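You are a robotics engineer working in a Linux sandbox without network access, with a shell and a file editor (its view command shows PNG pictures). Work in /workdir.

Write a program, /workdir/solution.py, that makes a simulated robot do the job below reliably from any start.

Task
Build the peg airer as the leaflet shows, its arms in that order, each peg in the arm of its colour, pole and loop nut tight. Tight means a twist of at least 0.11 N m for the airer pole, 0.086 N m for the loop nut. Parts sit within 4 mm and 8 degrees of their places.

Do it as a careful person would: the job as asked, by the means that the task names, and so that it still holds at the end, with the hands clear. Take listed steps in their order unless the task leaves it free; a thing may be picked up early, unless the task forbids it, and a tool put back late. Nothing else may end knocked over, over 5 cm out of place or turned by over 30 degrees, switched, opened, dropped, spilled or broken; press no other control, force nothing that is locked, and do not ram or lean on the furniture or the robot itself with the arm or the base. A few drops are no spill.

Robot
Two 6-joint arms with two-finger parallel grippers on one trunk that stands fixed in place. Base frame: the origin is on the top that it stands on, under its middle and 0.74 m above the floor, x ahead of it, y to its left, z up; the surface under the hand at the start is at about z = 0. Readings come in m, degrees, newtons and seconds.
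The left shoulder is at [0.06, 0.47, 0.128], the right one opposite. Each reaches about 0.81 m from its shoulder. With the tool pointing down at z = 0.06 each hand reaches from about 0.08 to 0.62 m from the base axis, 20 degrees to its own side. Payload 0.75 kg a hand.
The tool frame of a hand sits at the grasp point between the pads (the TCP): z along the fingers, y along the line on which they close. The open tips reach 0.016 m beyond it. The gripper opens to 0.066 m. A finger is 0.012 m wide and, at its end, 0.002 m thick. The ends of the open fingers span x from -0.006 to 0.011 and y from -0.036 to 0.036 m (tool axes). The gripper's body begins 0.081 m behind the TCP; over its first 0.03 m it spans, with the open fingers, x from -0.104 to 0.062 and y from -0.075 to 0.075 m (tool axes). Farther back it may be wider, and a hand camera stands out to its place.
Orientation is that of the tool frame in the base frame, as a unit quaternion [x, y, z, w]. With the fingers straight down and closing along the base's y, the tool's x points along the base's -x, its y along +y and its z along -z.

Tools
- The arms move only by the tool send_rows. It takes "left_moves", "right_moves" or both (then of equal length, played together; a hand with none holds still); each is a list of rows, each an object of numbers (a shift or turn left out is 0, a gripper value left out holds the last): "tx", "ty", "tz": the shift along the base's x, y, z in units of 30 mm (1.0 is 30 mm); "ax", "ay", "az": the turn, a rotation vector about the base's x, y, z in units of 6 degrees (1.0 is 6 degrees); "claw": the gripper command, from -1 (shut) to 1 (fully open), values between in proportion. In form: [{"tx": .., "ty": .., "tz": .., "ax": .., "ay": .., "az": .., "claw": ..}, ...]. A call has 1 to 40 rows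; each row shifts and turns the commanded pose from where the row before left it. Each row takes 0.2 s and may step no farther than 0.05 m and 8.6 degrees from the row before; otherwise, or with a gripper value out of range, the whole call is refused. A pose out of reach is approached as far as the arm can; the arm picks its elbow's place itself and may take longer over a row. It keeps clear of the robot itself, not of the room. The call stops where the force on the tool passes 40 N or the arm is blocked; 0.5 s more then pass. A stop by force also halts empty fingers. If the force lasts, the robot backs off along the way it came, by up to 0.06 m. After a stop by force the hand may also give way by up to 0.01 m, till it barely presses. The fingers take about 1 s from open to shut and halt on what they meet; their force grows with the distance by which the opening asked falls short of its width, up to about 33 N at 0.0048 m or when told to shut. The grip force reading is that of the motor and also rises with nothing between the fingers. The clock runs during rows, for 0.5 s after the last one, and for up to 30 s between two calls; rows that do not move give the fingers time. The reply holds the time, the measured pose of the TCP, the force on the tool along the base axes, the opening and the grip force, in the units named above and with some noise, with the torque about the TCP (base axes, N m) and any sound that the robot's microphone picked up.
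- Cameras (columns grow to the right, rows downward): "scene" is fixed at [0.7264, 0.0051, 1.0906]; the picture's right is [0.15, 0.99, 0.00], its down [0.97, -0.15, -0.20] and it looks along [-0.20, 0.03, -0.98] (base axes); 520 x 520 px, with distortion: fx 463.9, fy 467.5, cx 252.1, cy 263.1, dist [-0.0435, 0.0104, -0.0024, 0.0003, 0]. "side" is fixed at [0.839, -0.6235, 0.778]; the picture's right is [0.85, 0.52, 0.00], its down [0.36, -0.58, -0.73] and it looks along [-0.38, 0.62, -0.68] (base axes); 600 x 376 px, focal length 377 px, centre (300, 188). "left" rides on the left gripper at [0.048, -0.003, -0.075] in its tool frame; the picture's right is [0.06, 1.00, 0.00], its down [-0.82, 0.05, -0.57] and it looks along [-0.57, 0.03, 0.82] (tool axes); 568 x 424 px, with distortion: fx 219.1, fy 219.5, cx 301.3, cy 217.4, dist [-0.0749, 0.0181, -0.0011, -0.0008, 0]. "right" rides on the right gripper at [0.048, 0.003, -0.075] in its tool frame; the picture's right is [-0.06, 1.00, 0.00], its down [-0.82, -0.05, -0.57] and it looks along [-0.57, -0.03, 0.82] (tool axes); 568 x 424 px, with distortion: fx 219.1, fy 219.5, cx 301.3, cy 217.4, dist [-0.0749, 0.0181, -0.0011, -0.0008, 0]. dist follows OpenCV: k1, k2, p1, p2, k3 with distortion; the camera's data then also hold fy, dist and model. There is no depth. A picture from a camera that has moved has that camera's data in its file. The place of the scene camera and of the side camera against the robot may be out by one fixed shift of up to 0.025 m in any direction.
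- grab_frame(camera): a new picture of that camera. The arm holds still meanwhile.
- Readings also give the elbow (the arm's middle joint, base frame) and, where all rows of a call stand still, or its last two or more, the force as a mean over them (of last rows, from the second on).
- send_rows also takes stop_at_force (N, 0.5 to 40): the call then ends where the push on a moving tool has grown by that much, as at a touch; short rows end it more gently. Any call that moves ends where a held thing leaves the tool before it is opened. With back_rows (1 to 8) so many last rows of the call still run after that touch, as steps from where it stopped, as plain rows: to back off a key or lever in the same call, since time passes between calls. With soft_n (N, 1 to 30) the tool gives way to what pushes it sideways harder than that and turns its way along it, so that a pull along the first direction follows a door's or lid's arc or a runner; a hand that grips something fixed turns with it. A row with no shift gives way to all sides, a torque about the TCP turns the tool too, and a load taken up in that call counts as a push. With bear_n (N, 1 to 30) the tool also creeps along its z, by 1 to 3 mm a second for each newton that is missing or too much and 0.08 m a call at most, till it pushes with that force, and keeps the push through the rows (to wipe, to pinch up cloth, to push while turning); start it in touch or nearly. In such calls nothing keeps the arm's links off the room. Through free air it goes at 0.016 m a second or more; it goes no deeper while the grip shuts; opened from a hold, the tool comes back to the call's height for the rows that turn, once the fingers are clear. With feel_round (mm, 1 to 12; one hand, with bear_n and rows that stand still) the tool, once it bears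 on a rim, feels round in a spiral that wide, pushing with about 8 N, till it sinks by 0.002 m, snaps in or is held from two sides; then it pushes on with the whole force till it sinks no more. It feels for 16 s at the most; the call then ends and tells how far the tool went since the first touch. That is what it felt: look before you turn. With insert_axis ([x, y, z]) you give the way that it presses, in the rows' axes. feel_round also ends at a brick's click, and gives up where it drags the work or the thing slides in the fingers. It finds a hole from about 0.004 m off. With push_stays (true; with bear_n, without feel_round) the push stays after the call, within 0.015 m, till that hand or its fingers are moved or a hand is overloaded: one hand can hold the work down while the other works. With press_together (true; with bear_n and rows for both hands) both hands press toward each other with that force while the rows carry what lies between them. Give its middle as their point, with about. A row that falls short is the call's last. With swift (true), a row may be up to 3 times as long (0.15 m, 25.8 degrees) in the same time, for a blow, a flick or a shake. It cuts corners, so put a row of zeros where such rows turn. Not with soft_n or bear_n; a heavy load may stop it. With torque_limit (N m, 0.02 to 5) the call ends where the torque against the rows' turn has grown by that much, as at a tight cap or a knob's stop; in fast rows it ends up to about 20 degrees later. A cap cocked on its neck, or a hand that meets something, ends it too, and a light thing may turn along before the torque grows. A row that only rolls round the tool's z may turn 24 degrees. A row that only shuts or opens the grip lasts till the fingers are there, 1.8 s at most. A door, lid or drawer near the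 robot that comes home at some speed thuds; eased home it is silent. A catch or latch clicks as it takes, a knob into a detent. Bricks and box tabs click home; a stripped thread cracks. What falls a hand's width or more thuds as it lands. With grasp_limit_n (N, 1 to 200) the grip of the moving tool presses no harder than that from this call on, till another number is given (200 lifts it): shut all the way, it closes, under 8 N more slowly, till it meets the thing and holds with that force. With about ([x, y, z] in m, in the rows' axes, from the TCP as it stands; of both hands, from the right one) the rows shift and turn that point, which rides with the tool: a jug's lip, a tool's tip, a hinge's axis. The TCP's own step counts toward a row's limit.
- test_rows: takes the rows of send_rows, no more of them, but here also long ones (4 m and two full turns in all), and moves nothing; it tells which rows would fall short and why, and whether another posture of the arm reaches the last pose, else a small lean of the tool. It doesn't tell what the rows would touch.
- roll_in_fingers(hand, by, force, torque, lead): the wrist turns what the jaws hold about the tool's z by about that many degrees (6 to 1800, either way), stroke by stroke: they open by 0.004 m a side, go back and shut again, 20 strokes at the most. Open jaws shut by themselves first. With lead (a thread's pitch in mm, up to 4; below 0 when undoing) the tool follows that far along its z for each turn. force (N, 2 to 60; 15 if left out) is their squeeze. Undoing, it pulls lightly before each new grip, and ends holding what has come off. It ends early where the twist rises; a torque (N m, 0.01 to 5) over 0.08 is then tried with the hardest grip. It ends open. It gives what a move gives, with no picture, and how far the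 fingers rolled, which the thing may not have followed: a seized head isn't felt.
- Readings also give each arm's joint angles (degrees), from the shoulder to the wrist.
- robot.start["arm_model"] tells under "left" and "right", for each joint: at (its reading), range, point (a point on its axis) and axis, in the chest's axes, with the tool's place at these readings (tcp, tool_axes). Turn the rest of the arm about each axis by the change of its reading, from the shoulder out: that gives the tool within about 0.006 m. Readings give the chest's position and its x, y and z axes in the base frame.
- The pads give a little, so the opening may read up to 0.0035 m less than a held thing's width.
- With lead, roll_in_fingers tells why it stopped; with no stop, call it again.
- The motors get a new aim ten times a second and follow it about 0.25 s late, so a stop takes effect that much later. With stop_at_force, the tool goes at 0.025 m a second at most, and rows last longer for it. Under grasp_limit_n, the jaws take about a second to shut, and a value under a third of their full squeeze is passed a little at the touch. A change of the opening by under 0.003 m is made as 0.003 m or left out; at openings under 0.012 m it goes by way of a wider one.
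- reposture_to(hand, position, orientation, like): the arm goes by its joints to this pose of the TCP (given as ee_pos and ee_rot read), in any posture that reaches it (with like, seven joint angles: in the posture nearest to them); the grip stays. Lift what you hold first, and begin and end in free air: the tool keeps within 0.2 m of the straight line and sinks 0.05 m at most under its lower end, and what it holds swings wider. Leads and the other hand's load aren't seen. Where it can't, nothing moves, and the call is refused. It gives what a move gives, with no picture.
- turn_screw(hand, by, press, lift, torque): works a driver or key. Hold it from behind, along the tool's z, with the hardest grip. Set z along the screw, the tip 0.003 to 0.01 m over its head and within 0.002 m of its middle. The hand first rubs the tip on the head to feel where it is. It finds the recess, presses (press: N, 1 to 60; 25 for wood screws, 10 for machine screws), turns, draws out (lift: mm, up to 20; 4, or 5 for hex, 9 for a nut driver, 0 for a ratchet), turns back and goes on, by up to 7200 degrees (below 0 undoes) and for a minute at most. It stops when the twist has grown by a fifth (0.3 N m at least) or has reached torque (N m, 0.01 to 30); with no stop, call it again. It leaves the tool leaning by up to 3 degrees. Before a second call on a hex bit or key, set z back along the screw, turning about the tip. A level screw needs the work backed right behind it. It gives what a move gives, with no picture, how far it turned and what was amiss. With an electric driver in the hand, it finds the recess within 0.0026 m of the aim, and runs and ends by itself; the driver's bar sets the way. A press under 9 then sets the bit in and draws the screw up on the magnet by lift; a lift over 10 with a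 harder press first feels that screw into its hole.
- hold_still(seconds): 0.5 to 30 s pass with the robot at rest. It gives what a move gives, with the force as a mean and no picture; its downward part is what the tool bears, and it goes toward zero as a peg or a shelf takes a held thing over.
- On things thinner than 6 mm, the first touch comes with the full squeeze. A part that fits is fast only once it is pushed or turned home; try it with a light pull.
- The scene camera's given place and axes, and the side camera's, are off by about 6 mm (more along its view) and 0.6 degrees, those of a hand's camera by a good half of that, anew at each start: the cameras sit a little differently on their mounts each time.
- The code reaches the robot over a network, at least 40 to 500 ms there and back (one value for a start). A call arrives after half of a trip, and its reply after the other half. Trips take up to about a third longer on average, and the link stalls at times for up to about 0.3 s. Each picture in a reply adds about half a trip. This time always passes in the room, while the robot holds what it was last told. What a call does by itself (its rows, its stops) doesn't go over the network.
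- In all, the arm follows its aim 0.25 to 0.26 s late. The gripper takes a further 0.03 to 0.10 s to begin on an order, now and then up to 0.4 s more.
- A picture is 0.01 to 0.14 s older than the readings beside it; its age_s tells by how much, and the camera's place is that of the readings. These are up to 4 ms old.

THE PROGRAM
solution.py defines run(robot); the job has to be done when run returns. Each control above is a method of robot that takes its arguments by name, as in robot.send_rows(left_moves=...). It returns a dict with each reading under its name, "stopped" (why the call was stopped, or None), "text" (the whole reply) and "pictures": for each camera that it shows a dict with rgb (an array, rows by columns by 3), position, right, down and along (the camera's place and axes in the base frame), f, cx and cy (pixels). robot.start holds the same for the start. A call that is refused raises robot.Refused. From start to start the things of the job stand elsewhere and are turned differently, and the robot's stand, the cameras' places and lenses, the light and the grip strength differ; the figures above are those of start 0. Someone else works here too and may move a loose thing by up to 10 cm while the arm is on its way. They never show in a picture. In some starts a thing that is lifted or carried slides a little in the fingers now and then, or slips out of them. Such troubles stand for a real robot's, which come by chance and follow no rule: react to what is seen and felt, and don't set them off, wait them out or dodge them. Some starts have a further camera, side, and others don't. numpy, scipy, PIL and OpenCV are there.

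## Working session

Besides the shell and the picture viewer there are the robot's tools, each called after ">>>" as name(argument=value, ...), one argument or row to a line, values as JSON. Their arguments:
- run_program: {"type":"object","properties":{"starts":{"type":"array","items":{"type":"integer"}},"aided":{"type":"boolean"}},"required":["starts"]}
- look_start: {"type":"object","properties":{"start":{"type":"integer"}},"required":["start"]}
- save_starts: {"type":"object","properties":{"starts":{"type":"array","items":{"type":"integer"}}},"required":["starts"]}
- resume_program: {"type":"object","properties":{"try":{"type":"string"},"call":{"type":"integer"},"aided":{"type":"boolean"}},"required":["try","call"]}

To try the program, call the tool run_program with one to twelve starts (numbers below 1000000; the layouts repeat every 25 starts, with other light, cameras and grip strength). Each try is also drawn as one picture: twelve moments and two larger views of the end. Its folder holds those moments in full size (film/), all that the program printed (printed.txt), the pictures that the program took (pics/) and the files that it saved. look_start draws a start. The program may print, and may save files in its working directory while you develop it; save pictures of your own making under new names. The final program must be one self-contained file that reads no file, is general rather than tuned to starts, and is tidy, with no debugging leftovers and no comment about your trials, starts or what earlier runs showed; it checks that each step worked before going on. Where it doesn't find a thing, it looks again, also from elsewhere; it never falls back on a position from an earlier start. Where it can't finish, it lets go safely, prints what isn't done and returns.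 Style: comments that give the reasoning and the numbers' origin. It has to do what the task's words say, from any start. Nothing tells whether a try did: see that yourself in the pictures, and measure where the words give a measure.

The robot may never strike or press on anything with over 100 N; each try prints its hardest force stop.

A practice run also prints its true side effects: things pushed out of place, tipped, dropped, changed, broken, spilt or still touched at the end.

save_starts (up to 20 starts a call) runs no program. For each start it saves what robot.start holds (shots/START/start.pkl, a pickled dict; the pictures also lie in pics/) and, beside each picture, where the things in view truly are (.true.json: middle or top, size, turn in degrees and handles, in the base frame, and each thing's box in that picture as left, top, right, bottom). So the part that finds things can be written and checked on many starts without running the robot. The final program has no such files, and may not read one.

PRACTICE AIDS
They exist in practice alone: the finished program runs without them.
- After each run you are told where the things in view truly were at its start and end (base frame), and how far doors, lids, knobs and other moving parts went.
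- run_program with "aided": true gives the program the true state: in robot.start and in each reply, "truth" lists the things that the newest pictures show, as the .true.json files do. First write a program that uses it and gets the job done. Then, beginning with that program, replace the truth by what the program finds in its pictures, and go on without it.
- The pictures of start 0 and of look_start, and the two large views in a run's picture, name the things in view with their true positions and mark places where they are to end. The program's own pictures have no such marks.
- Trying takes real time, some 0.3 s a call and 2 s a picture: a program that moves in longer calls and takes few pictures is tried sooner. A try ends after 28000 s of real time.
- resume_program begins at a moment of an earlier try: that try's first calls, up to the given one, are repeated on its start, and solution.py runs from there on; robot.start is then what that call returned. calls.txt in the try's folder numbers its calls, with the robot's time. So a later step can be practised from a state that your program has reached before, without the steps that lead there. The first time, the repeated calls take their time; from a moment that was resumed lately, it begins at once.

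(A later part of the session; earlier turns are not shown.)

```bash
cd /workdir && cat src/g_job.py | head -520
```

```text
# ---------------------------------------------------------------- the job

SURVEY = np.array([[0, -25, 110, 0, 85, 0], [-5, 15, 72, -25, 100, -60], [-12, 18, 58, 0, 100, -130],
                   [-10, 25, 55, 35, 110, 35], [-30, 25, 55, 15, 110, 85], [-45, 15, 68, -15, 75, 40],
                   [-45, 15, 65, 15, 70, 130], [-45, 10, 55, -5, 95, 140], [-28, 12, 70, 10, 70, 150],
                   [-8, 10, 75, 0, 85, 160], [-30, 5, 78, -10, 102, 110], [-20, -35, 125, 25, 72, 70.]])
PARK = SURVEY[0]
TABLE = (0.15, -0.65), (0.8, 0.65)

# Heights of each part over its final place: where it clears the airer, first meets it, and comes to rest on it.
Seat = collections.namedtuple('Seat', 'clear rim floor')
SEATS = {kind: Seat(*np.array(heights) * MM) for kind, heights in {
    'pole': (12, 12, 3.5), 'hub': (62, 62, 0), 'arm': (18, 18, 1), 'disc': (24, 24, 1),
    'nut': (12, 12, 6), 'peg': (64.5, 14.5, 8)}.items()}
HOVER = 12 * MM
POCKET, RING = 22.5 * MM, 127.5 * MM


def upright(T):
    return frame(T[:3, 3], rz(bearing(T[:3, 0])))


class Job:
    def __init__(self, robot):
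        self.robot, self.scene = robot, Scene()
        self.left, self.right = self.arms = [Arm(robot, name, robot.start) for name in ('left', 'right')]
        self.trays = [Body('parts tray', 'grey'), Body('arm tray', 'grey')]
        self.foot, self.disc = Body('foot', 'slate'), Body('disc', 'slate')
        self.hub, self.pole, self.nut = [Body(kind, 'white') for kind in ('hub', 'pole', 'nut')]
        self.bars, self.pegs = [[Body(kind, colour) for colour in COLOURS] for kind in ('arm', 'peg')]
        self.places = {body: frame(Z * height * MM) for body, height in
                       ((self.foot, 0), (self.pole, 20), (self.hub, 110), (self.disc, 148), (self.nut, 160))}
        self.built, self.loose = [self.foot], set()
        self.turned, self.pressed, self.mishaps = collections.Counter(), collections.Counter(), 0

    # ------------------------------------------------------------ moving and looking

    def move(self, arm, q, alone=True):
        """Brings the arm to that posture, clear of everything; unless they work together, the other arm parks first."""
        other = self.arms[arm is self.left]
        if q is None:
            raise Trouble(f'the {arm.name} arm does not reach')
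        if alone and max(abs(other.q - PARK)[:3]) > 25:
            self.move(other, PARK, False)
        with self.scene.imagining(present=[Limb(other, [other.q])]):
            arm.travel(self.scene.route(arm, q))

    def look(self, arm):
        if not arm.load and arm.width < OPEN - 3 * MM:
            arm.jaws(OPEN)
        return View(arm, self.robot.grab_frame(camera=arm.name)['pictures'][arm.name])

    def survey(self):
        for arm in self.arms:
            View(arm, self.robot.start['pictures'][arm.name])
        for arm in self.arms[::-1]:
            arm.anchor()
            arm.travel([arm.q, PARK])
        views = []
        for elsewhere in (0, 1, -1):
            for arm in self.arms[::-1]:
                for q in (SURVEY + elsewhere * np.array([4, 0, 0, 0, 0, 12])) * [-arm.sign, 1, 1, -arm.sign, 1, -arm.sign]:
                    arm.travel([arm.q, q])
                    views.append(self.look(arm))
            self.leaflet, order = read_leaflet(calibrate(self.arms, views), views)
            if order:
                break
        else:
            raise Trouble('the leaflet cannot be read')
        for parts, out, height in ((self.bars, POCKET, 116 * MM), (self.pegs, POCKET + RING, 83.5 * MM)):
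            parts.sort(key=lambda part: order.index(part.colour))
            self.places.update({part: frame(R=rz(72 * k)) @ frame([out, 0, height]) for k, part in enumerate(parts)})
        things = self.scene.things = [self.leaflet]
        left, right = [[view for view in views if view.arm is arm] for arm in self.arms]
        for bodies, pictures, low, high in (([self.foot], views, (0.25, -0.25), (0.7, 0.25)),
                                            ([self.trays[1], *self.bars], right, (0.25, -0.65), (0.78, 0)),
                                            ([self.trays[0], self.hub, self.pole, self.nut, self.disc, *self.pegs],
                                             left, (0.22, 0), (0.78, 0.62))):
            for body in bodies:
                if not find(body, pictures, things, low, high):
                    self.search(body)
                things.append(body)

    def search(self, body):
        """Looks for a thing that is not where it was, from the nearer arm's survey postures first."""
        note('SEARCH', body)
        last = np.array([0.45, 0, 0]) if body.T is None else body.T[:3, 3]
        views = []
        for arm in sorted(self.arms, key=lambda arm: norm(arm.shoulder - last)):
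            postures = SURVEY * [-arm.sign, 1, 1, -arm.sign, 1, -arm.sign]
            for q in sorted(postures, key=lambda q: norm(apply(inv(arm.camera(q)), last * [1, 1, 0]) - [0, -0.08, 0.2])):
                try:
                    self.move(arm, q)
                except Trouble:
                    continue
                views.append(self.look(arm))
                if len(views) % 4 == 0 and (body in self.built[1:] and self.refit([body], views, (3, 3, 3, 2, 2, 4))
                                            or find(body, views, self.scene.things, *TABLE)):
                    spy('found', body)
                    body.strayed = False
                    return views
        raise Trouble(f'the {body} is nowhere to be seen')

    def refit(self, bodies, views, spread, pivot=None, shifts=(0 * Z,), enough=0.33):
        """Corrects the pose of bodies that move as one from the views, if these show them; tells whether they do."""
        before, fits = [body.T for body in bodies], []
        for shift in shifts:
            for body, T in zip(bodies, before):
                body.T = shifted(T, shift)
            support = fit(bodies, views, spread, self.scene.things, pivot, (14, 8, 5, 3, 2))
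            fits.append((support - 4 * norm(shift), [body.T for body in bodies]))
        support, poses = max(fits, key=lambda f: f[0])
        P = frame(before[0][:3, 3]) if pivot is None else pivot
        note('  refit', 'airer' if len(bodies) > 1 else bodies[0], [round(float(f[0]), 2) for f in fits], ST['n'], untwist(inv(P) @ poses[0] @ inv(before[0]) @ P) / np.repeat([MM, DEG], 3))
        for body, T in zip(bodies, poses if support > enough else before):
            body.T = T
        spy('', bodies[-1])
        return support > enough

    def place(self, body, base):
        """The final place of a part, going by the pose of another part."""
        return upright(base.T @ inv(self.places[base]) @ self.places[body])

    def stand_airer(self, T):
        for body in self.built:
            body.T = shifted(T @ self.places[body], Z * (SEATS[body.kind].floor if body in self.loose else 0))

    def in_sight(self, bodies, views):
        return sum(len(body.outline(view, self.scene.things)[0]) for body in bodies for view in views) > 25

    def see_airer(self, views):
        """Measures where the airer stands and how it is turned; tells whether the views show it."""
        bars, turns = [bar for bar in self.bars if bar in self.built], np.arange(-180, 180, 2)
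        poses = np.array([self.foot.T @ frame(R=rz(turn)) for turn in turns])
        votes = np.ones(len(turns))
        for bar, view in itertools.product(bars, views):
            uv = view.project([apply(T @ self.places[bar], np.linspace([20, 0, 28], [110, 0, 28], 10) * MM) for T in poses])
            votes += np.sum(likeness(bar.colour, view.colours(uv)) * view.shows(uv), 1)
        best = np.argmax(votes * (1 - abs(turns) / 360))
        if bars: note('  votes', turns[best], votes[best], votes[90])
        self.stand_airer(poses[best])
        core = [body for body in self.built if body.kind in ('foot', 'pole', 'hub')]
        return self.refit(core + bars, views, (3, 3, 0, 0, 0, 4 * (self.hub in core)))

    def inspect(self, views):
        """Checks that the airer is as it should be, as far as the views show it: above all its newest part."""
        if not self.see_airer(views) and self.in_sight([self.foot], views):
            self.foot.strayed = True
            raise Trouble('the airer is not where it was')
        for body in [body for body in self.built[:-1] if body.colour in COLOURS] + self.built[-1:]:
            place = body.T
            if self.in_sight([body], views) and not self.refit([body], views, (1.5, 1.5, 3, 2, 2, 4), enough=0.25):
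                self.search(body)
            if apart(body.T, place)[0] > 0.015:
                self.built.remove(body)
                raise Trouble(f'the {body} is not in its place')
            body.T = place

    def hover(self, arm, T, body, spread, alone=True):
        """Brings the tool to T, over a part of the airer, and measures that part from there."""
        self.move(arm, arm.joints(T), alone)
        before, views = body.T, [self.look(arm)]
        self.see_airer(views)
        if not self.refit([body], views, spread, body.T @ GRIPS[body.kind][0].pose) or apart(body.T, before)[0] > 0.015:
            self.foot.strayed = True
            raise Trouble(f'the {body} is not where it was')

    # ------------------------------------------------------------ taking and placing

    def take(self, arm, body, way):
        """Closes the fingers on the body. False if it was not where it was thought to be."""
        _, turn, lean, spare, slanted, grip = way
        hold = grasp(grip, grip.turns[turn], grip.leans[lean])
        planned = body.T @ hold
        retreat = grip.rise * (-planned[:3, 2] if slanted else Z)
        self.move(arm, arm.joints(shifted(planned, retreat)))
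        tilt = 0.3 if body.T[2, 2] > 0.99 else 3
        if not self.refit([body], [self.look(arm)], (4, 4, 0.5, tilt, tilt, 5), frame((body.T @ grip.pose)[:3, 3]),
                          enough=0.5 if body.kind == 'arm' else 0.36):
            self.search(body)
            return False
        T = body.T @ hold
        distance, angle = apart(T, planned)
        if distance > 4 * MM or angle > 8:
            return False
        arm.jaws(grip.width + 2 * spare)
        arm.retreat = retreat
        arm.line(shifted(T, unit(retreat) * MM))
        arm.settle(PAD, apply(T, PAD))
        off = apply(inv(arm.tool()) @ T, PAD) - PAD
        width = arm.jaws(0)
        note('  grip', body, width / MM)
        if not -4.5 * MM < width - grip.width < 3 * MM:
            raise Trouble(f'the fingers missed the {body}')
        arm.load, arm.grip, arm.held = body, grip, frame(off * [1, 0, 1]) @ inv(hold)
        return True

    def withdraw(self, arm):
        retreat, arm.retreat = arm.retreat, None
        T = shifted(arm.tool(), retreat)
        arm.sink(-6 * MM)
        arm.line(arm.raised(T, 0) if arm.joints(T, 0.6) is None else T)

    def let_go(self, arm):
        body, arm.load = arm.load, None
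        body.T = arm.tool() @ arm.held
        arm.jaws(arm.grip.width + 8 * MM)
        self.withdraw(arm)

    def see_load(self, arm):
        """Measures how the load sits in the fingers, where it may have slid down or swung about the pads."""
        view, body = self.look(arm), arm.load
        tool = arm.tool(view.q)
        body.T = tool @ arm.held
        down = tool[:3, 1] * tool[2, 1] - Z
        self.refit([body], [view], (2.5, 0.7, 2.5, 1, 5, 1), tool @ frame(PAD), [down * d * MM for d in (0, 5, 10)])
        arm.held = inv(tool) @ body.T
        return view

    def carry(self, arm, goal, rise):
        """Brings the load to that height over the goal, in the handiest of the turns that look alike, and returns it."""
        body = arm.load
        goals = [goal @ frame(R=rz(turn)) for turn in range(0, 360, PERIOD[body.kind])]
        tools = [shifted(T, 6 * MM * Z) @ inv(arm.held) for T in goals]
        costs = self.scene.costs(arm, tools, [rise * Z] * len(goals), arm.grip.width + 8 * MM, lenient=True)
        if costs.min() == np.inf:
            raise Trouble(f'the {body} cannot be placed as it is held')
        self.move(arm, arm.joints(shifted(tools[costs.argmin()], rise * Z)))
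        return goals[costs.argmin()]

    def put_down(self, arm, pose):
        if arm.load.kind == 'peg' and pose[2, 2] > 0.9:
            self.insert(arm, self.scene.rack, inv(self.scene.rack.T) @ pose)
        else:
            pose = self.carry(arm, pose, 0.03)
            self.see_load(arm)
            arm.retreat = 0.04 * Z
            arm.line(shifted(pose, 3 * MM * Z) @ inv(arm.held))
            place = apply(pose @ inv(arm.held), PAD)
            arm.seat(PAD, place, 1, place[2], 4 * MM, -1)
        self.let_go(arm)

    def shift_peg(self, peg):
        """Moves a peg out of the way, to where it can be taken for even the farthest ring."""
        spot, rise = self.scene.canopy.T[:3, 3], SEATS['peg'].clear + HOVER
        ring = frame(spot, rz(bearing(spot - self.left.shoulder))) @ self.places[self.pegs[0]]
        for _ in range(3):
            if peg.strayed:
                self.search(peg)
            mounts = self.scene.mounts(self.left, peg, ring, rise)
            plan = self.scene.detour(self.arms, peg, mounts, rise) or self.scene.detour(self.arms, peg, mounts, rise, True)
            if plan and self.take(plan[0], peg, plan[1]):
                plan[0].bound_for = plan[2]
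                self.withdraw(plan[0])
                return self.put_down(plan[0], plan[2])
        raise Trouble(f'the {peg} cannot be moved out of the way')

    def fetch(self, arm, body, goal):
        """Gets the body into that arm's fingers in a way that suits the goal."""
        arms, rise = sorted(self.arms, key=lambda other: other is not arm), SEATS[body.kind].clear + HOVER
        for _ in range(8):
            if body.strayed:
                self.search(body)
            plan = self.scene.plan(arms, body, goal, rise)
            if not plan:
                near = [peg for peg in self.pegs if peg is not body and peg not in self.built
                        and body.distance(apply(peg.T, peg.points)).min() < 0.03]
                if near:
                    self.shift_peg(near[0])
                    continue
                plan = self.scene.plan(arms, body, goal, rise, lenient=True)
            if not plan:
                break
            taker, way, taker.bound_for = plan
            if self.take(taker, body, way):
                self.withdraw(taker)
                if taker.bound_for is None:
                    return
                self.put_down(taker, taker.bound_for)
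        body.strayed = True
        raise Trouble(f'the {body} cannot be picked up')

    def insert(self, arm, base, offset):
        """Sets the load in at its place, given in the frame of the base, and returns that place as it was turned."""
        body = arm.load
        clear, rim, floor = SEATS[body.kind]
        goal = upright(base.T @ offset)
        offset = offset @ inv(goal) @ self.carry(arm, goal, clear + HOVER)
        arm.retreat = HOVER * Z
        views, guess = [], base.T
        for heights in ([clear], [rim]) if clear == rim else ([clear, rim + 4 * MM], [rim]):
            views.append(self.see_load(arm))
            base.T = guess
            spread = (2.5, 2.5, 1.5, 0.5, 0.5, 2) if base.kind == 'arm' else (1.5, 1.5, 0.2, 0.1, 0.1, 3)
            if (not self.refit([base], views, spread, frame(goal[:3, 3])) and base in self.built
                    and self.in_sight([base], views) and not self.see_airer(views)):
                self.foot.strayed = True
                raise Trouble('the airer is not where it was')
            goal = upright(base.T @ offset)
            for height in heights:
                over = shifted(goal, (height + 5 * MM) * Z)
                distance, angle = apart(arm.tool() @ arm.held, over)
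                if distance > 4 * MM or angle > 1.5:
                    arm.line(over @ inv(arm.held))
                arm.retreat = (clear + HOVER - height) * Z
        lead = Z * (clear - rim)
        arm.settle(apply(arm.held, lead), apply(over, lead), height=2.5 * MM)
        arm.retreat = (clear + HOVER) * Z
        place = apply(goal, lead)
        arm.seat(apply(arm.held, lead), place, place[2] + rim, place[2] + floor, widest=(4 if base.kind == 'arm' else 6) * MM)
        self.see_load(arm)
        height = body.T[2, 3] - goal[2, 3]
        note('  height', height / MM)
        if height > (rim + 4 * MM if base.kind == 'arm' else floor + max(3 * MM, 0.25 * (rim - floor))):
            arm.retreat = (clear + HOVER - height) * Z
            raise Trouble(f'the {body} did not go in')
        arm.retreat = max(clear + HOVER, arm.grip.rise) * Z
        return offset

    def persist(self, step, *arguments):
        """Runs a step; after a mishap it backs the hands off and runs it again."""
        for tries_left in range(5, -1, -1):
            try:
                for arm in self.arms:
                    self.back_off(arm)
                for arm in self.arms:
                    if arm.load and arm.bound_for is not None:
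                        self.put_down(arm, arm.bound_for)
                if self.foot.strayed:
                    self.inspect(self.search(self.foot))
                return step(*arguments)
            except Trouble as trouble:
                note('TROUBLE', trouble)
                self.mishaps += 1
                if not tries_left or self.mishaps > 25:
                    raise

    def back_off(self, arm):
        if arm.load is self.foot:
            arm.load = None
        if arm.retreat is not None:
            if not arm.load:
                arm.jaws(arm.width + 0.012)
            self.withdraw(arm)

    def mount(self, arm, body, base):
        if body in self.built:
            return
        note('mount', body)
        if arm.load is not body:
            self.fetch(arm, body, self.place(body, base))
        self.places[body] = self.places[base] @ self.insert(arm, base, inv(self.places[base]) @ self.places[body])
        self.built.append(body)
        if body.kind in ('pole', 'nut', 'peg'):
            self.loose.add(body)
        self.let_go(arm)
        self.inspect([self.look(arm)])

    # ------------------------------------------------------------ the steps

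    def drag_foot(self):
        foot, grip, spot = self.foot, GRIPS['foot'][0], self.scene.canopy.T[:3, 3]
        stud = grip.pose[:3, 3]
        for attempt in range(6):
            foot.T = frame(foot.T[:3, 3] * [1, 1, 0], rz(bearing(spot - foot.T[:3, 3])))
            gap = spot - foot.T[:3, 3]
            note('drag', gap / MM)
            if norm(gap + 2 * MM * X) < (5 + attempt) * MM:
                return
            options = [(*cheapest(self.scene.picks(arm, foot, grip), self.scene.puts(arm, foot, grip, shifted(foot.T, gap), grip.rise)), arm)
                       for arm in self.arms if not arm.load]
            cost, way, arm = min(options, key=lambda option: option[0])
            if cost == np.inf:
                break
            note('  plan', arm.name, cost, grip.leans[way.lean], grip.turns[way.turn])
            if not self.take(arm, foot, way):
                continue
            for _ in range(6):
                gap = (spot - apply(arm.tool() @ arm.held, stud)) * [1, 1, 0]
                if norm(gap) > 1.5 * MM and arm.width > 6.3 * MM:
                    n = int(norm(gap) / (7 * MM)) + 1
                    path = [arm.joints(shifted(arm.tool(), gap * k / n)) for k in range(1, n + 1)]
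                    arm.steer([arm.aim + q - arm.q for q in path[:9] if q is not None], 1)
            self.let_go(arm)
            foot.T = frame(apply(foot.T, stud) * [1, 1, 0])
            if not self.refit([foot], [self.look(arm)], (4, 4, 0, 0, 0, 0), enough=0.5):
                self.search(foot)
        raise Trouble('the foot cannot be brought within reach of both hands')

    def clear_spot(self):
        scene = self.scene
        spot = scene.canopy.T[:3, 3]
        for peg in sorted(self.pegs, key=lambda peg: -peg.T[2, 2] - norm(peg.T[:3, 3] - spot)):
            out = norm((apply(peg.T, peg.points) - spot)[:, :2]).min()
            with scene.imagining(present=[scene.canopy]):
                shut_in = out < 0.15 or out < 0.22 and all(way.cost > 8 for way in scene.picks(self.left, peg, GRIPS['peg'][0]))
            if out < 0.22: note('near', peg, out / MM, shut_in)
            if shut_in:
                self.shift_peg(peg)

    def screw(self, body, stroke, least):
        arm, grip = self.left, GRIPS[body.kind][0]
        starts = [grasp(grip, turn, 0) for turn in grip.turns if arm.joints(body.T @ grasp(grip, turn, 0)) is not None]
        if not starts:
            raise Trouble(f'the {body} is out of reach')
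        hold = min(starts, key=lambda hold: abs(arm.joints(body.T @ hold)[5] + stroke / 2 - 20))
        self.hover(arm, arm.raised(body.T @ hold, grip.rise - SEATS[body.kind].floor), body, (2, 2, 0.5, 0.3, 0.3, 8))
        T = upright(body.T) @ hold
        arm.jaws(grip.width + 0.022)
        arm.retreat = grip.rise * Z
        axis = np.r_[body.T[:2, 3], (self.places[body] @ grip.pose)[2, 3] + MM]
        arm.line(shifted(T, axis - apply(T, PAD * Z)))
        torques = [0]
        tight = lambda: np.mean(torques[-2:]) > 0.26 or min(torques[-6:]) > 0.19
        for _ in range(20):
            arm.settle(PAD * Z, axis, 1.3 * MM, 2.5 * MM)
            if not -3.5 * MM < arm.jaws(0) - grip.width < 2 * MM:
                raise Trouble(f'the fingers missed the {body}')
            turns, centres = [], []
            while arm.aim[5] < stroke / 2 - 5 and not tight():
                step = min(48 if torques[-1] < 0.14 and body in self.loose else 15, stroke / 2 - arm.aim[5])
                arm.roll(step, 0 if turns else 4 * MM)
                self.turned[body] += step
                turns.append(arm.q[5])
                torques.append(arm.reply[arm.name + '_moment'][2])
                centres.append(apply(arm.tool(), PAD * Z) - axis)
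            note('  stroke', arm.width / MM, np.mean(centres, 0) / MM, torques[-len(centres):], self.turned[body])
            arm.jaws(grip.width + 0.022)
            self.places[body] = frame(self.places[body][:3, 3], rz(bearing((inv(self.foot.T) @ arm.tool())[:3, 0])))
            self.stand_airer(self.foot.T)
            if tight():
                break
            if len(turns) > 3:
                swing = np.exp(-1j * DEG * np.array(turns))
                middle = np.linalg.lstsq(np.c_[swing ** 0, swing], np.array(centres) @ [1, 1j, 0], rcond=None)[0][0]
                axis[:2] += np.clip([0.6 * middle.real, 0.6 * middle.imag], -2 * MM, 2 * MM)
            arm.roll(-stroke, -3 * MM)
        if not tight() or self.turned[body] < least:
            raise Trouble(f'the {body} does not screw down')
        self.loose.discard(body)
        self.withdraw(arm)
        self.inspect([self.look(arm)])

    def turn_hub(self, bar, by):
        """Pushes the bar round clockwise with the shut fingers, 0.1 m from the pole."""
        arm, scene = self.right, self.scene
        start = bearing(bar.T[:3, 0])
        spots = [self.foot.T[:3, 3] + rz(start + a) @ [0.1, 0, 0.135] for a in np.linspace(16, 6 - by, 22)]
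        sweeps = np.array([[frame(P, pointing(heading, lean)) @ frame(-PAD) for P in spots]
                           for heading in range(0, 360, 20) for lean in range(-40, 41, 10)])
        costs = scene.costs(arm, sweeps[:, 0], [0.05 * Z] * len(sweeps), 0)
        with scene.imagining(set(self.bars) & set(self.built)):
            costs += sum(scene.costs(arm, sweeps[:, k], [0.05 * Z] * len(sweeps), 0) for k in (7, 14, 21))
        note('turn hub', by, costs.min(), costs.argmin())
        if costs.min() == np.inf:
            raise Trouble('the hub cannot be turned')
        tools = list(sweeps[costs.argmin()])
        self.move(arm, arm.joints(shifted(tools[0], 0.05 * Z)))
        arm.jaws(0)
        arm.retreat = 0.05 * Z
        arm.line(tools[0])
        self.foot.strayed = True
        arm.follow([arm.joints(T) for T in tools + tools[-2:-4:-1]])
        self.foot.strayed = False
        self.stand_airer(self.foot.T @ frame(R=rz(-by)))
        self.withdraw(arm)
        self.inspect([self.look(arm)])

    def fit_pole(self):
        if self.pole not in self.built and apart(self.foot.T, self.scene.canopy.T)[0] > 0.015:
            self.drag_foot()
        self.mount(self.left, self.pole, self.foot)
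        self.screw(self.pole, 300, 500)

    def handy_pocket(self):
        """The direction of the pocket that the right hand fills best."""
        directions = range(240, 300, 5)
        pockets = [frame(self.foot.T[:3, 3], rz(d)) @ self.places[self.bars[0]] for d in directions]
        costs = [min(then.min() for _, then in self.scene.mounts(self.right, self.bars[0], T, 0.03)) for T in pockets]
        note('direction', np.array(costs))
        return directions[2 + np.argmin(np.convolve(np.minimum(costs, 20), np.ones(5), 'valid'))]

    def fit_bar(self, direction):
        bar = self.right.load or next(bar for bar in self.bars if bar not in self.built)
        ahead = lambda bar: wrap(bearing(self.place(bar, self.foot)[:3, 0]) - direction - 155) + 155
        for _ in range(7):
            handles = [bar for bar in self.bars if bar in self.built]
            if ahead(bar) < 12 or not handles or self.right.load:
                return self.mount(self.right, bar, self.hub)
            handle = min(handles, key=ahead)
            self.turn_hub(handle, min(ahead(bar), 72 + ahead(handle), 85))
        raise Trouble('the hub does not turn')

    def fit_nut(self):
        self.mount(self.left, self.nut, self.disc)
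        self.screw(self.nut, 180, 1000)

    def press_pair(self, peg):
        """Presses the peg home while the other hand does the same to one across the airer, lest that tip."""
        arms, k = [self.right, self.left], self.pegs.index(peg)
        options = []
        for partner in self.pegs[k - 2], self.pegs[k - 3]:
            for pair in (peg, partner), (partner, peg):
                cost, tools = self.scene.presses(arms, pair)
                options.append((cost + 2 * (partner not in self.loose), pair, tools))
        cost, pair, tools = min(options, key=lambda option: option[0])
        note('press', *pair, np.array([o[0] for o in options]), [round(np.arccos(-T[2, 2]) / DEG) for T in tools or ()])
        if cost == np.inf:
            raise Trouble(f'the {peg} cannot be pressed home')
        for arm, peg, T in reversed(list(zip(arms, pair, tools))):
            self.hover(arm, shifted(T, 0.04 * Z), peg, (1.5, 1.5, 1, 3, 3, 0), arm is self.left)
            head = apply(peg.T, HEAD)
            arm.jaws(8 * MM)
            arm.retreat = 0.04 * Z
            arm.line(shifted(T, head + 7 * MM * Z - apply(T, TIP)))
            arm.settle(TIP, head + 6 * MM * Z)
            arm.seat(TIP, head, 1, head[2] - 3 * MM, 4 * MM, -1)
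        homes = np.array([apply(self.place(peg, self.foot), HEAD)[2] for peg in pair])
```

```bash
cd /workdir && sed -n 520,600p src/g_job.py; cat src/b_view.py src/c_calib.py
```

```text
        homes = np.array([apply(self.place(peg, self.foot), HEAD)[2] for peg in pair])
        proud = [np.array([apply(arm.tool(), TIP)[2] for arm in arms]) - homes]
        for heights in zip(*[arm.pressing(TIP, range(4, 25, 4)) for arm in arms]):
            proud.append(heights - homes)
            note('  proud', proud[-2] / MM, proud[-1] / MM)
            peek(self, pair)
            if proud[-2].max() < 0.5 * MM:
                break
        for arm in arms:
            arm.steer(arm.aims([arm.q]))
        for arm in arms:
            self.withdraw(arm)
        peek(self, pair)
        self.loose -= {peg for peg, height in zip(pair, proud[-1]) if height < 0.5 * MM}
        self.pressed.update(pair)
        self.stand_airer(self.foot.T)

    def fit_peg(self):
        missing = [peg for peg in self.pegs if peg not in self.built]
        if missing:
            peg = self.left.load or missing[0]
            self.mount(self.left, peg, self.bars[self.pegs.index(peg)])
        else:
            self.press_pair(min((peg for peg in self.pegs if peg in self.loose), key=self.pressed.__getitem__))

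    def build(self):
        scene = self.scene
        self.survey()
        spy('survey', self)
        scene.table = Delaunay(np.concatenate([apply(t.T, t.points) for t in scene.things] + [[a.shoulder for a in self.arms]])[:, :2])
        scene.canopy, scene.rack = Body('canopy', None, frame(scene.work_spot(self.arms, self.leaflet, self.trays))), self.trays[0]
        note('spot', scene.canopy.T[:3, 3] / MM)
        self.persist(self.clear_spot)
        self.persist(self.drag_foot)
        self.persist(self.fit_pole)
        direction = self.handy_pocket()
        self.stand_airer(frame(self.foot.T[:3, 3], rz(direction)))
        self.persist(self.mount, self.left, self.hub, self.pole)
        while set(self.bars) - set(self.built):
            self.persist(self.fit_bar, direction)
        self.persist(self.mount, self.left, self.disc, self.hub)
        self.persist(self.fit_nut)
        while any(peg not in self.built or peg in self.loose and self.pressed[peg] < 3 for peg in self.pegs):
            self.persist(self.fit_peg)
        self.persist(self.fit_nut)

    def unload(self, arm):
        """Sets the load down on the first free place that suits the way it is held."""
        scene, body = self.scene, arm.load
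        for pose in itertools.chain(scene.free_holes(body) * (body.kind == 'peg'), *scene.free_places(body, [arm])):
            if scene.costs(arm, [shifted(pose, 6 * MM * Z) @ inv(arm.held)], [0.08 * Z], arm.width + 0.01)[0] < np.inf:
                return self.put_down(arm, pose)
        raise Trouble(f'there is no safe place for the {body}')

    def finish(self):
        """Empties the hands, brings them clear and says what is not done."""
        for arm in self.arms:
            try:
                self.back_off(arm)
                if arm.load:
                    self.unload(arm)
                self.move(arm, PARK, False)
            except Trouble as trouble:
                print(f'The {arm.name} hand is not clear: {trouble}.')
        for part in self.pole, self.hub, *self.bars, self.disc, self.nut, *self.pegs:
            if part not in self.built or part in self.loose:
                print(f'Not done: the {part} is not {"fast" if part in self.built else "fitted"}.')


def run(robot):
    job = Job(robot)
    try:
        job.build()
    except Trouble as trouble:
        print(f'Stopped, because {trouble}.')
    job.finish()


# ---------------------------------------------------------------- pictures

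# Corners of one finger in mm: the tool's x, the distance from the pad's face, the tool's z.
BLADE = np.array([(8, 0.5, 16.5), (8, 3, 16.5), (-1, 0.5, 16), (-1, 3, 16), (20, 7, -37), (20, 22, -37),
                  (-28, 7, -54), (-28, 22, -54), (-25, 8, -70), (20, 8, -70)]) * MM
KNUCKLE = np.array([(x, y, z) for x, z in ((12, -33), (20, -37), (23, -44), (22, -70), (0, -70)) for y in (8, 33)]) * MM


def fingers(corners, width):
    return [(corners + Y * width / 2) * [1, side, 1] for side in (1, -1)]


class View:
    def __init__(self, arm, picture):
        self.arm, self.rgb, self.width = arm, np.ascontiguousarray(picture['rgb']), arm.width
        self.focal = np.array([picture['f'], picture.get('fy', picture['f'])])
        self.centre = np.array([picture['cx'], picture['cy']])
        self.lens = np.array(picture.get('dist', np.zeros(5)), float)
        u, _, v = np.linalg.svd(np.c_[picture['right'], picture['down'], picture['along']])
        given = frame(picture['position'], u @ v)
        before = arm.nominal(arm.q)
        if arm.mount is None:
            arm.mount = inv(before) @ given
        crept = untwist(inv(before) @ given @ inv(arm.mount))
        self.q = arm.q + arm.joint_step(before[:3, :3] @ crept[:3], before[:3, :3] @ crept[3:])
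        self.place()
        dark = self.rgb[(self.clear == 0) & (self.rgb.max(2) < 110) & (self.rgb.max(2) > 20)].mean(0)
        self.gain = np.float32((dark.mean() * np.array([1.04, 1, 0.98]) / dark) ** 0.85)
        self.smooth = cv2.GaussianBlur(self.rgb, (0, 0), 0.6)

    def colours(self, uv):
        return sample(self.smooth, uv) * self.gain

    def shows(self, uv):
        return sample(self.clear, uv) > 0

    def place(self):
        self.T = self.arm.camera(self.q)
        hidden = np.zeros(self.rgb.shape[:2], np.uint8)
        for corners in fingers(BLADE, self.width) + fingers(KNUCKLE, self.width):
            C = apply(inv(self.T) @ self.arm.tool(self.q), corners)
            C = C[cv2.convexHull(np.float32(C[:, :2] / C[:, 2:]), returnPoints=False).ravel()]
            outline = np.linspace(C, np.roll(C, -1, 0), 8, axis=1).reshape(-1, 3)
            cv2.fillPoly(hidden, [np.int32(self.pixels(outline))], 1)
        hidden[0] = hidden[-8:] = hidden[:, 0] = hidden[:, -1] = 1
        self.clear = 1 - cv2.dilate(hidden, np.ones((7, 7)))

    def pixels(self, C):
        x, y = np.moveaxis(C[..., :2] / np.maximum(C[..., 2:], MM), -1, 0)
        k1, k2, p1, p2, k3 = self.lens
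        r = np.minimum(x * x + y * y, 5)
        g = 1 + r * (k1 + r * (k2 + r * k3)) + np.clip(2 * (p1 * y + p2 * x), -0.1, 0.1)
        return np.stack([x * g + p2 * r, y * g + p1 * r], -1) * self.focal + self.centre

    def project(self, P):
        return self.pixels(apply(inv(self.T), P))

    def rays(self, uv):
        K = np.array([[self.focal[0], 0, self.centre[0]], [0, self.focal[1], self.centre[1]], [0, 0, 1]])
        flat = cv2.undistortPointsIter(np.reshape(uv, (-1, 1, 2)).astype(float), K, self.lens, None, None, (1, 20, 0))
        return unit(np.c_[flat[:, 0], np.ones(len(flat))])


def sample(image, uv):
    shape = uv.shape[:-1] + image.shape[2:]
    if not uv.size:
        return np.zeros(shape)
    return cv2.remap(image, np.float32(np.clip(uv, -9, 9999)).reshape(len(uv), -1, 2), None, cv2.INTER_LINEAR).reshape(shape)


COLOURS = ('red', 'yellow', 'green', 'blue', 'pink')
# hue, how strictly it is held to, and the saturations between which a pixel comes to count
HUES = {'red': (0, 4, 0.04, 0.16), 'yellow': (87, 1.2, 0.045, 0.12), 'green': (140, 1.5, 0.02, 0.09),
        'blue': (237, 1.5, 0.085, 0.15), 'pink': (-38, 0.7, 0.002, 0.03), 'slate': (228, 1.2, 0.018, 0.055)}


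def likeness(colour, rgb, graded=False):
    r, g, b = np.moveaxis(rgb + 6, -1, 0)
    u, v = (r - g) / (r + g + b), (g - b) / (r + g + b)
    if colour == 'white':
        return np.maximum(1 + 1.5 * np.log(np.minimum(r, b) / 255) - 4 * np.hypot(u, v), -1)
    if colour == 'grey':
        like = 1.4 - np.hypot(u + 0.012, v + 0.02) / 0.06
        return like if graded else np.clip(like, 0, 1)
    hue, strict, none, full = HUES[colour]
    c, s = float(np.cos(hue * DEG)), float(np.sin(hue * DEG))
    tint = c * u + s * v - strict * abs(c * v - s * u)
    if graded:
        return np.maximum(tint, 0) / full * (r + g + b) / 500
    like = np.clip((tint - none) / (full - none), 0, 1)
    deeper = {'pink': 'red', 'slate': 'blue'}.get(colour)
    return like * (1 - likeness(deeper, rgb)) if deeper else like


# ---------------------------------------------------------------- self-calibration

CAL_SPREAD = np.r_[np.full(3, 5 * MM), np.array([0.5, 0.5, 1, 1, 1, 3, 2, 3]) * DEG, np.full(3, 4 * MM), np.full(3, 0.35 * DEG)]


def bare_wood(view):
    r, g, b = np.moveaxis(np.log(cv2.blur(view.rgb, (3, 3)) * view.gain + 1), 2, 0)
    return cv2.erode(np.uint8((abs(g - b - 0.22) < 0.13) & (abs(r - g - 0.11) < 0.14)) & view.clear, np.ones((9, 9)))


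def matched_rays(views):
    sift, found = cv2.SIFT_create(1200, contrastThreshold=0.012), []
    for view in views:
        points, marks = sift.detectAndCompute(cv2.cvtColor(view.rgb, cv2.COLOR_RGB2GRAY), view.clear)
        uv = np.array([p.pt for p in points]) - 0.25
        found.append((view.rays(uv), np.sqrt(marks / marks.sum(1, keepdims=True)), sample(bare_wood(view), uv) > 0))
    which, rays, wooden = [], [], []
    for i, j in itertools.combinations(range(len(views)), 2):
        gap = 1 - found[i][1] @ found[j][1].T
        best, nearest = gap.argmin(1), np.partition(gap, 1, axis=1)
        sure = (nearest[:, 0] < 0.6 * nearest[:, 1]) & (gap.argmin(0)[best] == np.arange(len(best)))
        which += [(i, j)] * sure.sum()
        rays.append(np.stack([found[i][0][sure], found[j][0][best[sure]]], 1))
        wooden.append(found[i][2][sure] & found[j][2][best[sure]])
    return np.array(which), np.concatenate(rays), np.concatenate(wooden)


def calibrate(arms, views, M=None):
    which, rays, wooden = M or matched_rays(views)
    spread = np.tile(CAL_SPREAD, 2)

    def meet(x):
        cal = dict(zip(arms, (x * spread).reshape(2, -1)))
        T = np.array([view.arm.camera(view.q, cal[view.arm]) for view in views])
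        a, b = np.einsum('nkij,nkj->kni', T[which, :3, :3], rays)
        start, end = T[which.T, :3, 3]
        base = end - start
        skew = np.sum(base * np.cross(a, b), 1) / np.hypot(norm(np.cross(base, a)), norm(np.cross(base, b)))
        on_top = start + a * (start[:, 2] / np.maximum(-a[:, 2], 0.1))[:, None]
        off_top = np.sum(unit(on_top - end) * unit(np.cross(b, np.cross(base, b))), 1) / np.sqrt(2)
        across = np.cross(a, b)
        depth = np.sum(np.cross(base, b) * across, 1) / np.maximum(np.sum(across ** 2, 1), 1e-9)
        return np.r_[skew, off_top] * views[0].focal[0], start + a * depth[:, None], depth, norm(across)

    x = np.zeros(len(spread))
    for scale in (12, 8, 6, 4, 3, 2, 1.5, 1, 1, 1, 0.7, 0.7, 0.7, 0.5, 0.5, 0.5, 0.5, 0.5):
        miss, points, depth, parallax = meet(x)
        n = len(points)
        weight = (depth > 0.1) / (1 + (miss[:n] / scale / 2) ** 2) ** 2
        flat = np.zeros(n)
        if scale <= 1:
            good = (weight > 0.5) & (parallax > 0.15) & (abs(points[:, 2]) < 0.03) & wooden
            normal, offset = main_plane(points[good], 0)
            flat = weight * good / (1 + ((points @ normal - offset) / (3 * MM)) ** 2) ** 2
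        weight = np.r_[weight, flat]
        J = np.array([meet(x + step)[0] - miss for step in np.eye(len(x)) * 1e-3]).T / 1e-3
        x -= np.linalg.solve(J.T @ (J * weight[:, None]) + np.eye(len(x)) * (2*scale) ** 2, J.T @ (weight * miss) + x * (2*scale) ** 2)
    for arm, cal in zip(arms, (x * spread).reshape(2, -1)):
        arm.cal = cal
    for view in views:
        view.place()
    note('matches', n, (weight[:n] > 0.5).sum(), (flat > 0.3).sum(), np.median(abs(miss[:n])))
    return points[(weight[:n] > 0.5) & (parallax > 0.15)]


def main_plane(P, slope):
    """The plane (upward normal, offset) that most of the points lie in, of about that slope in degrees."""
    three = P[np.random.default_rng(0).integers(len(P), size=(400, 3))]
    normals = unit(np.cross(three[:, 1] - three[:, 0], three[:, 2] - three[:, 0]))
    near = abs(P @ normals.T - np.sum(normals * three[:, 0], 1)) < 2.5 * MM
    P = P[near[:, np.argmax(near.sum(0) * (abs(np.arccos(abs(normals[:, 2])) / DEG - slope) < 5))]]
    normal = np.linalg.eigh(np.cov(P.T))[1][:, 0]
    normal *= np.sign(normal[2])
    return normal, normal @ P.mean(0)
```

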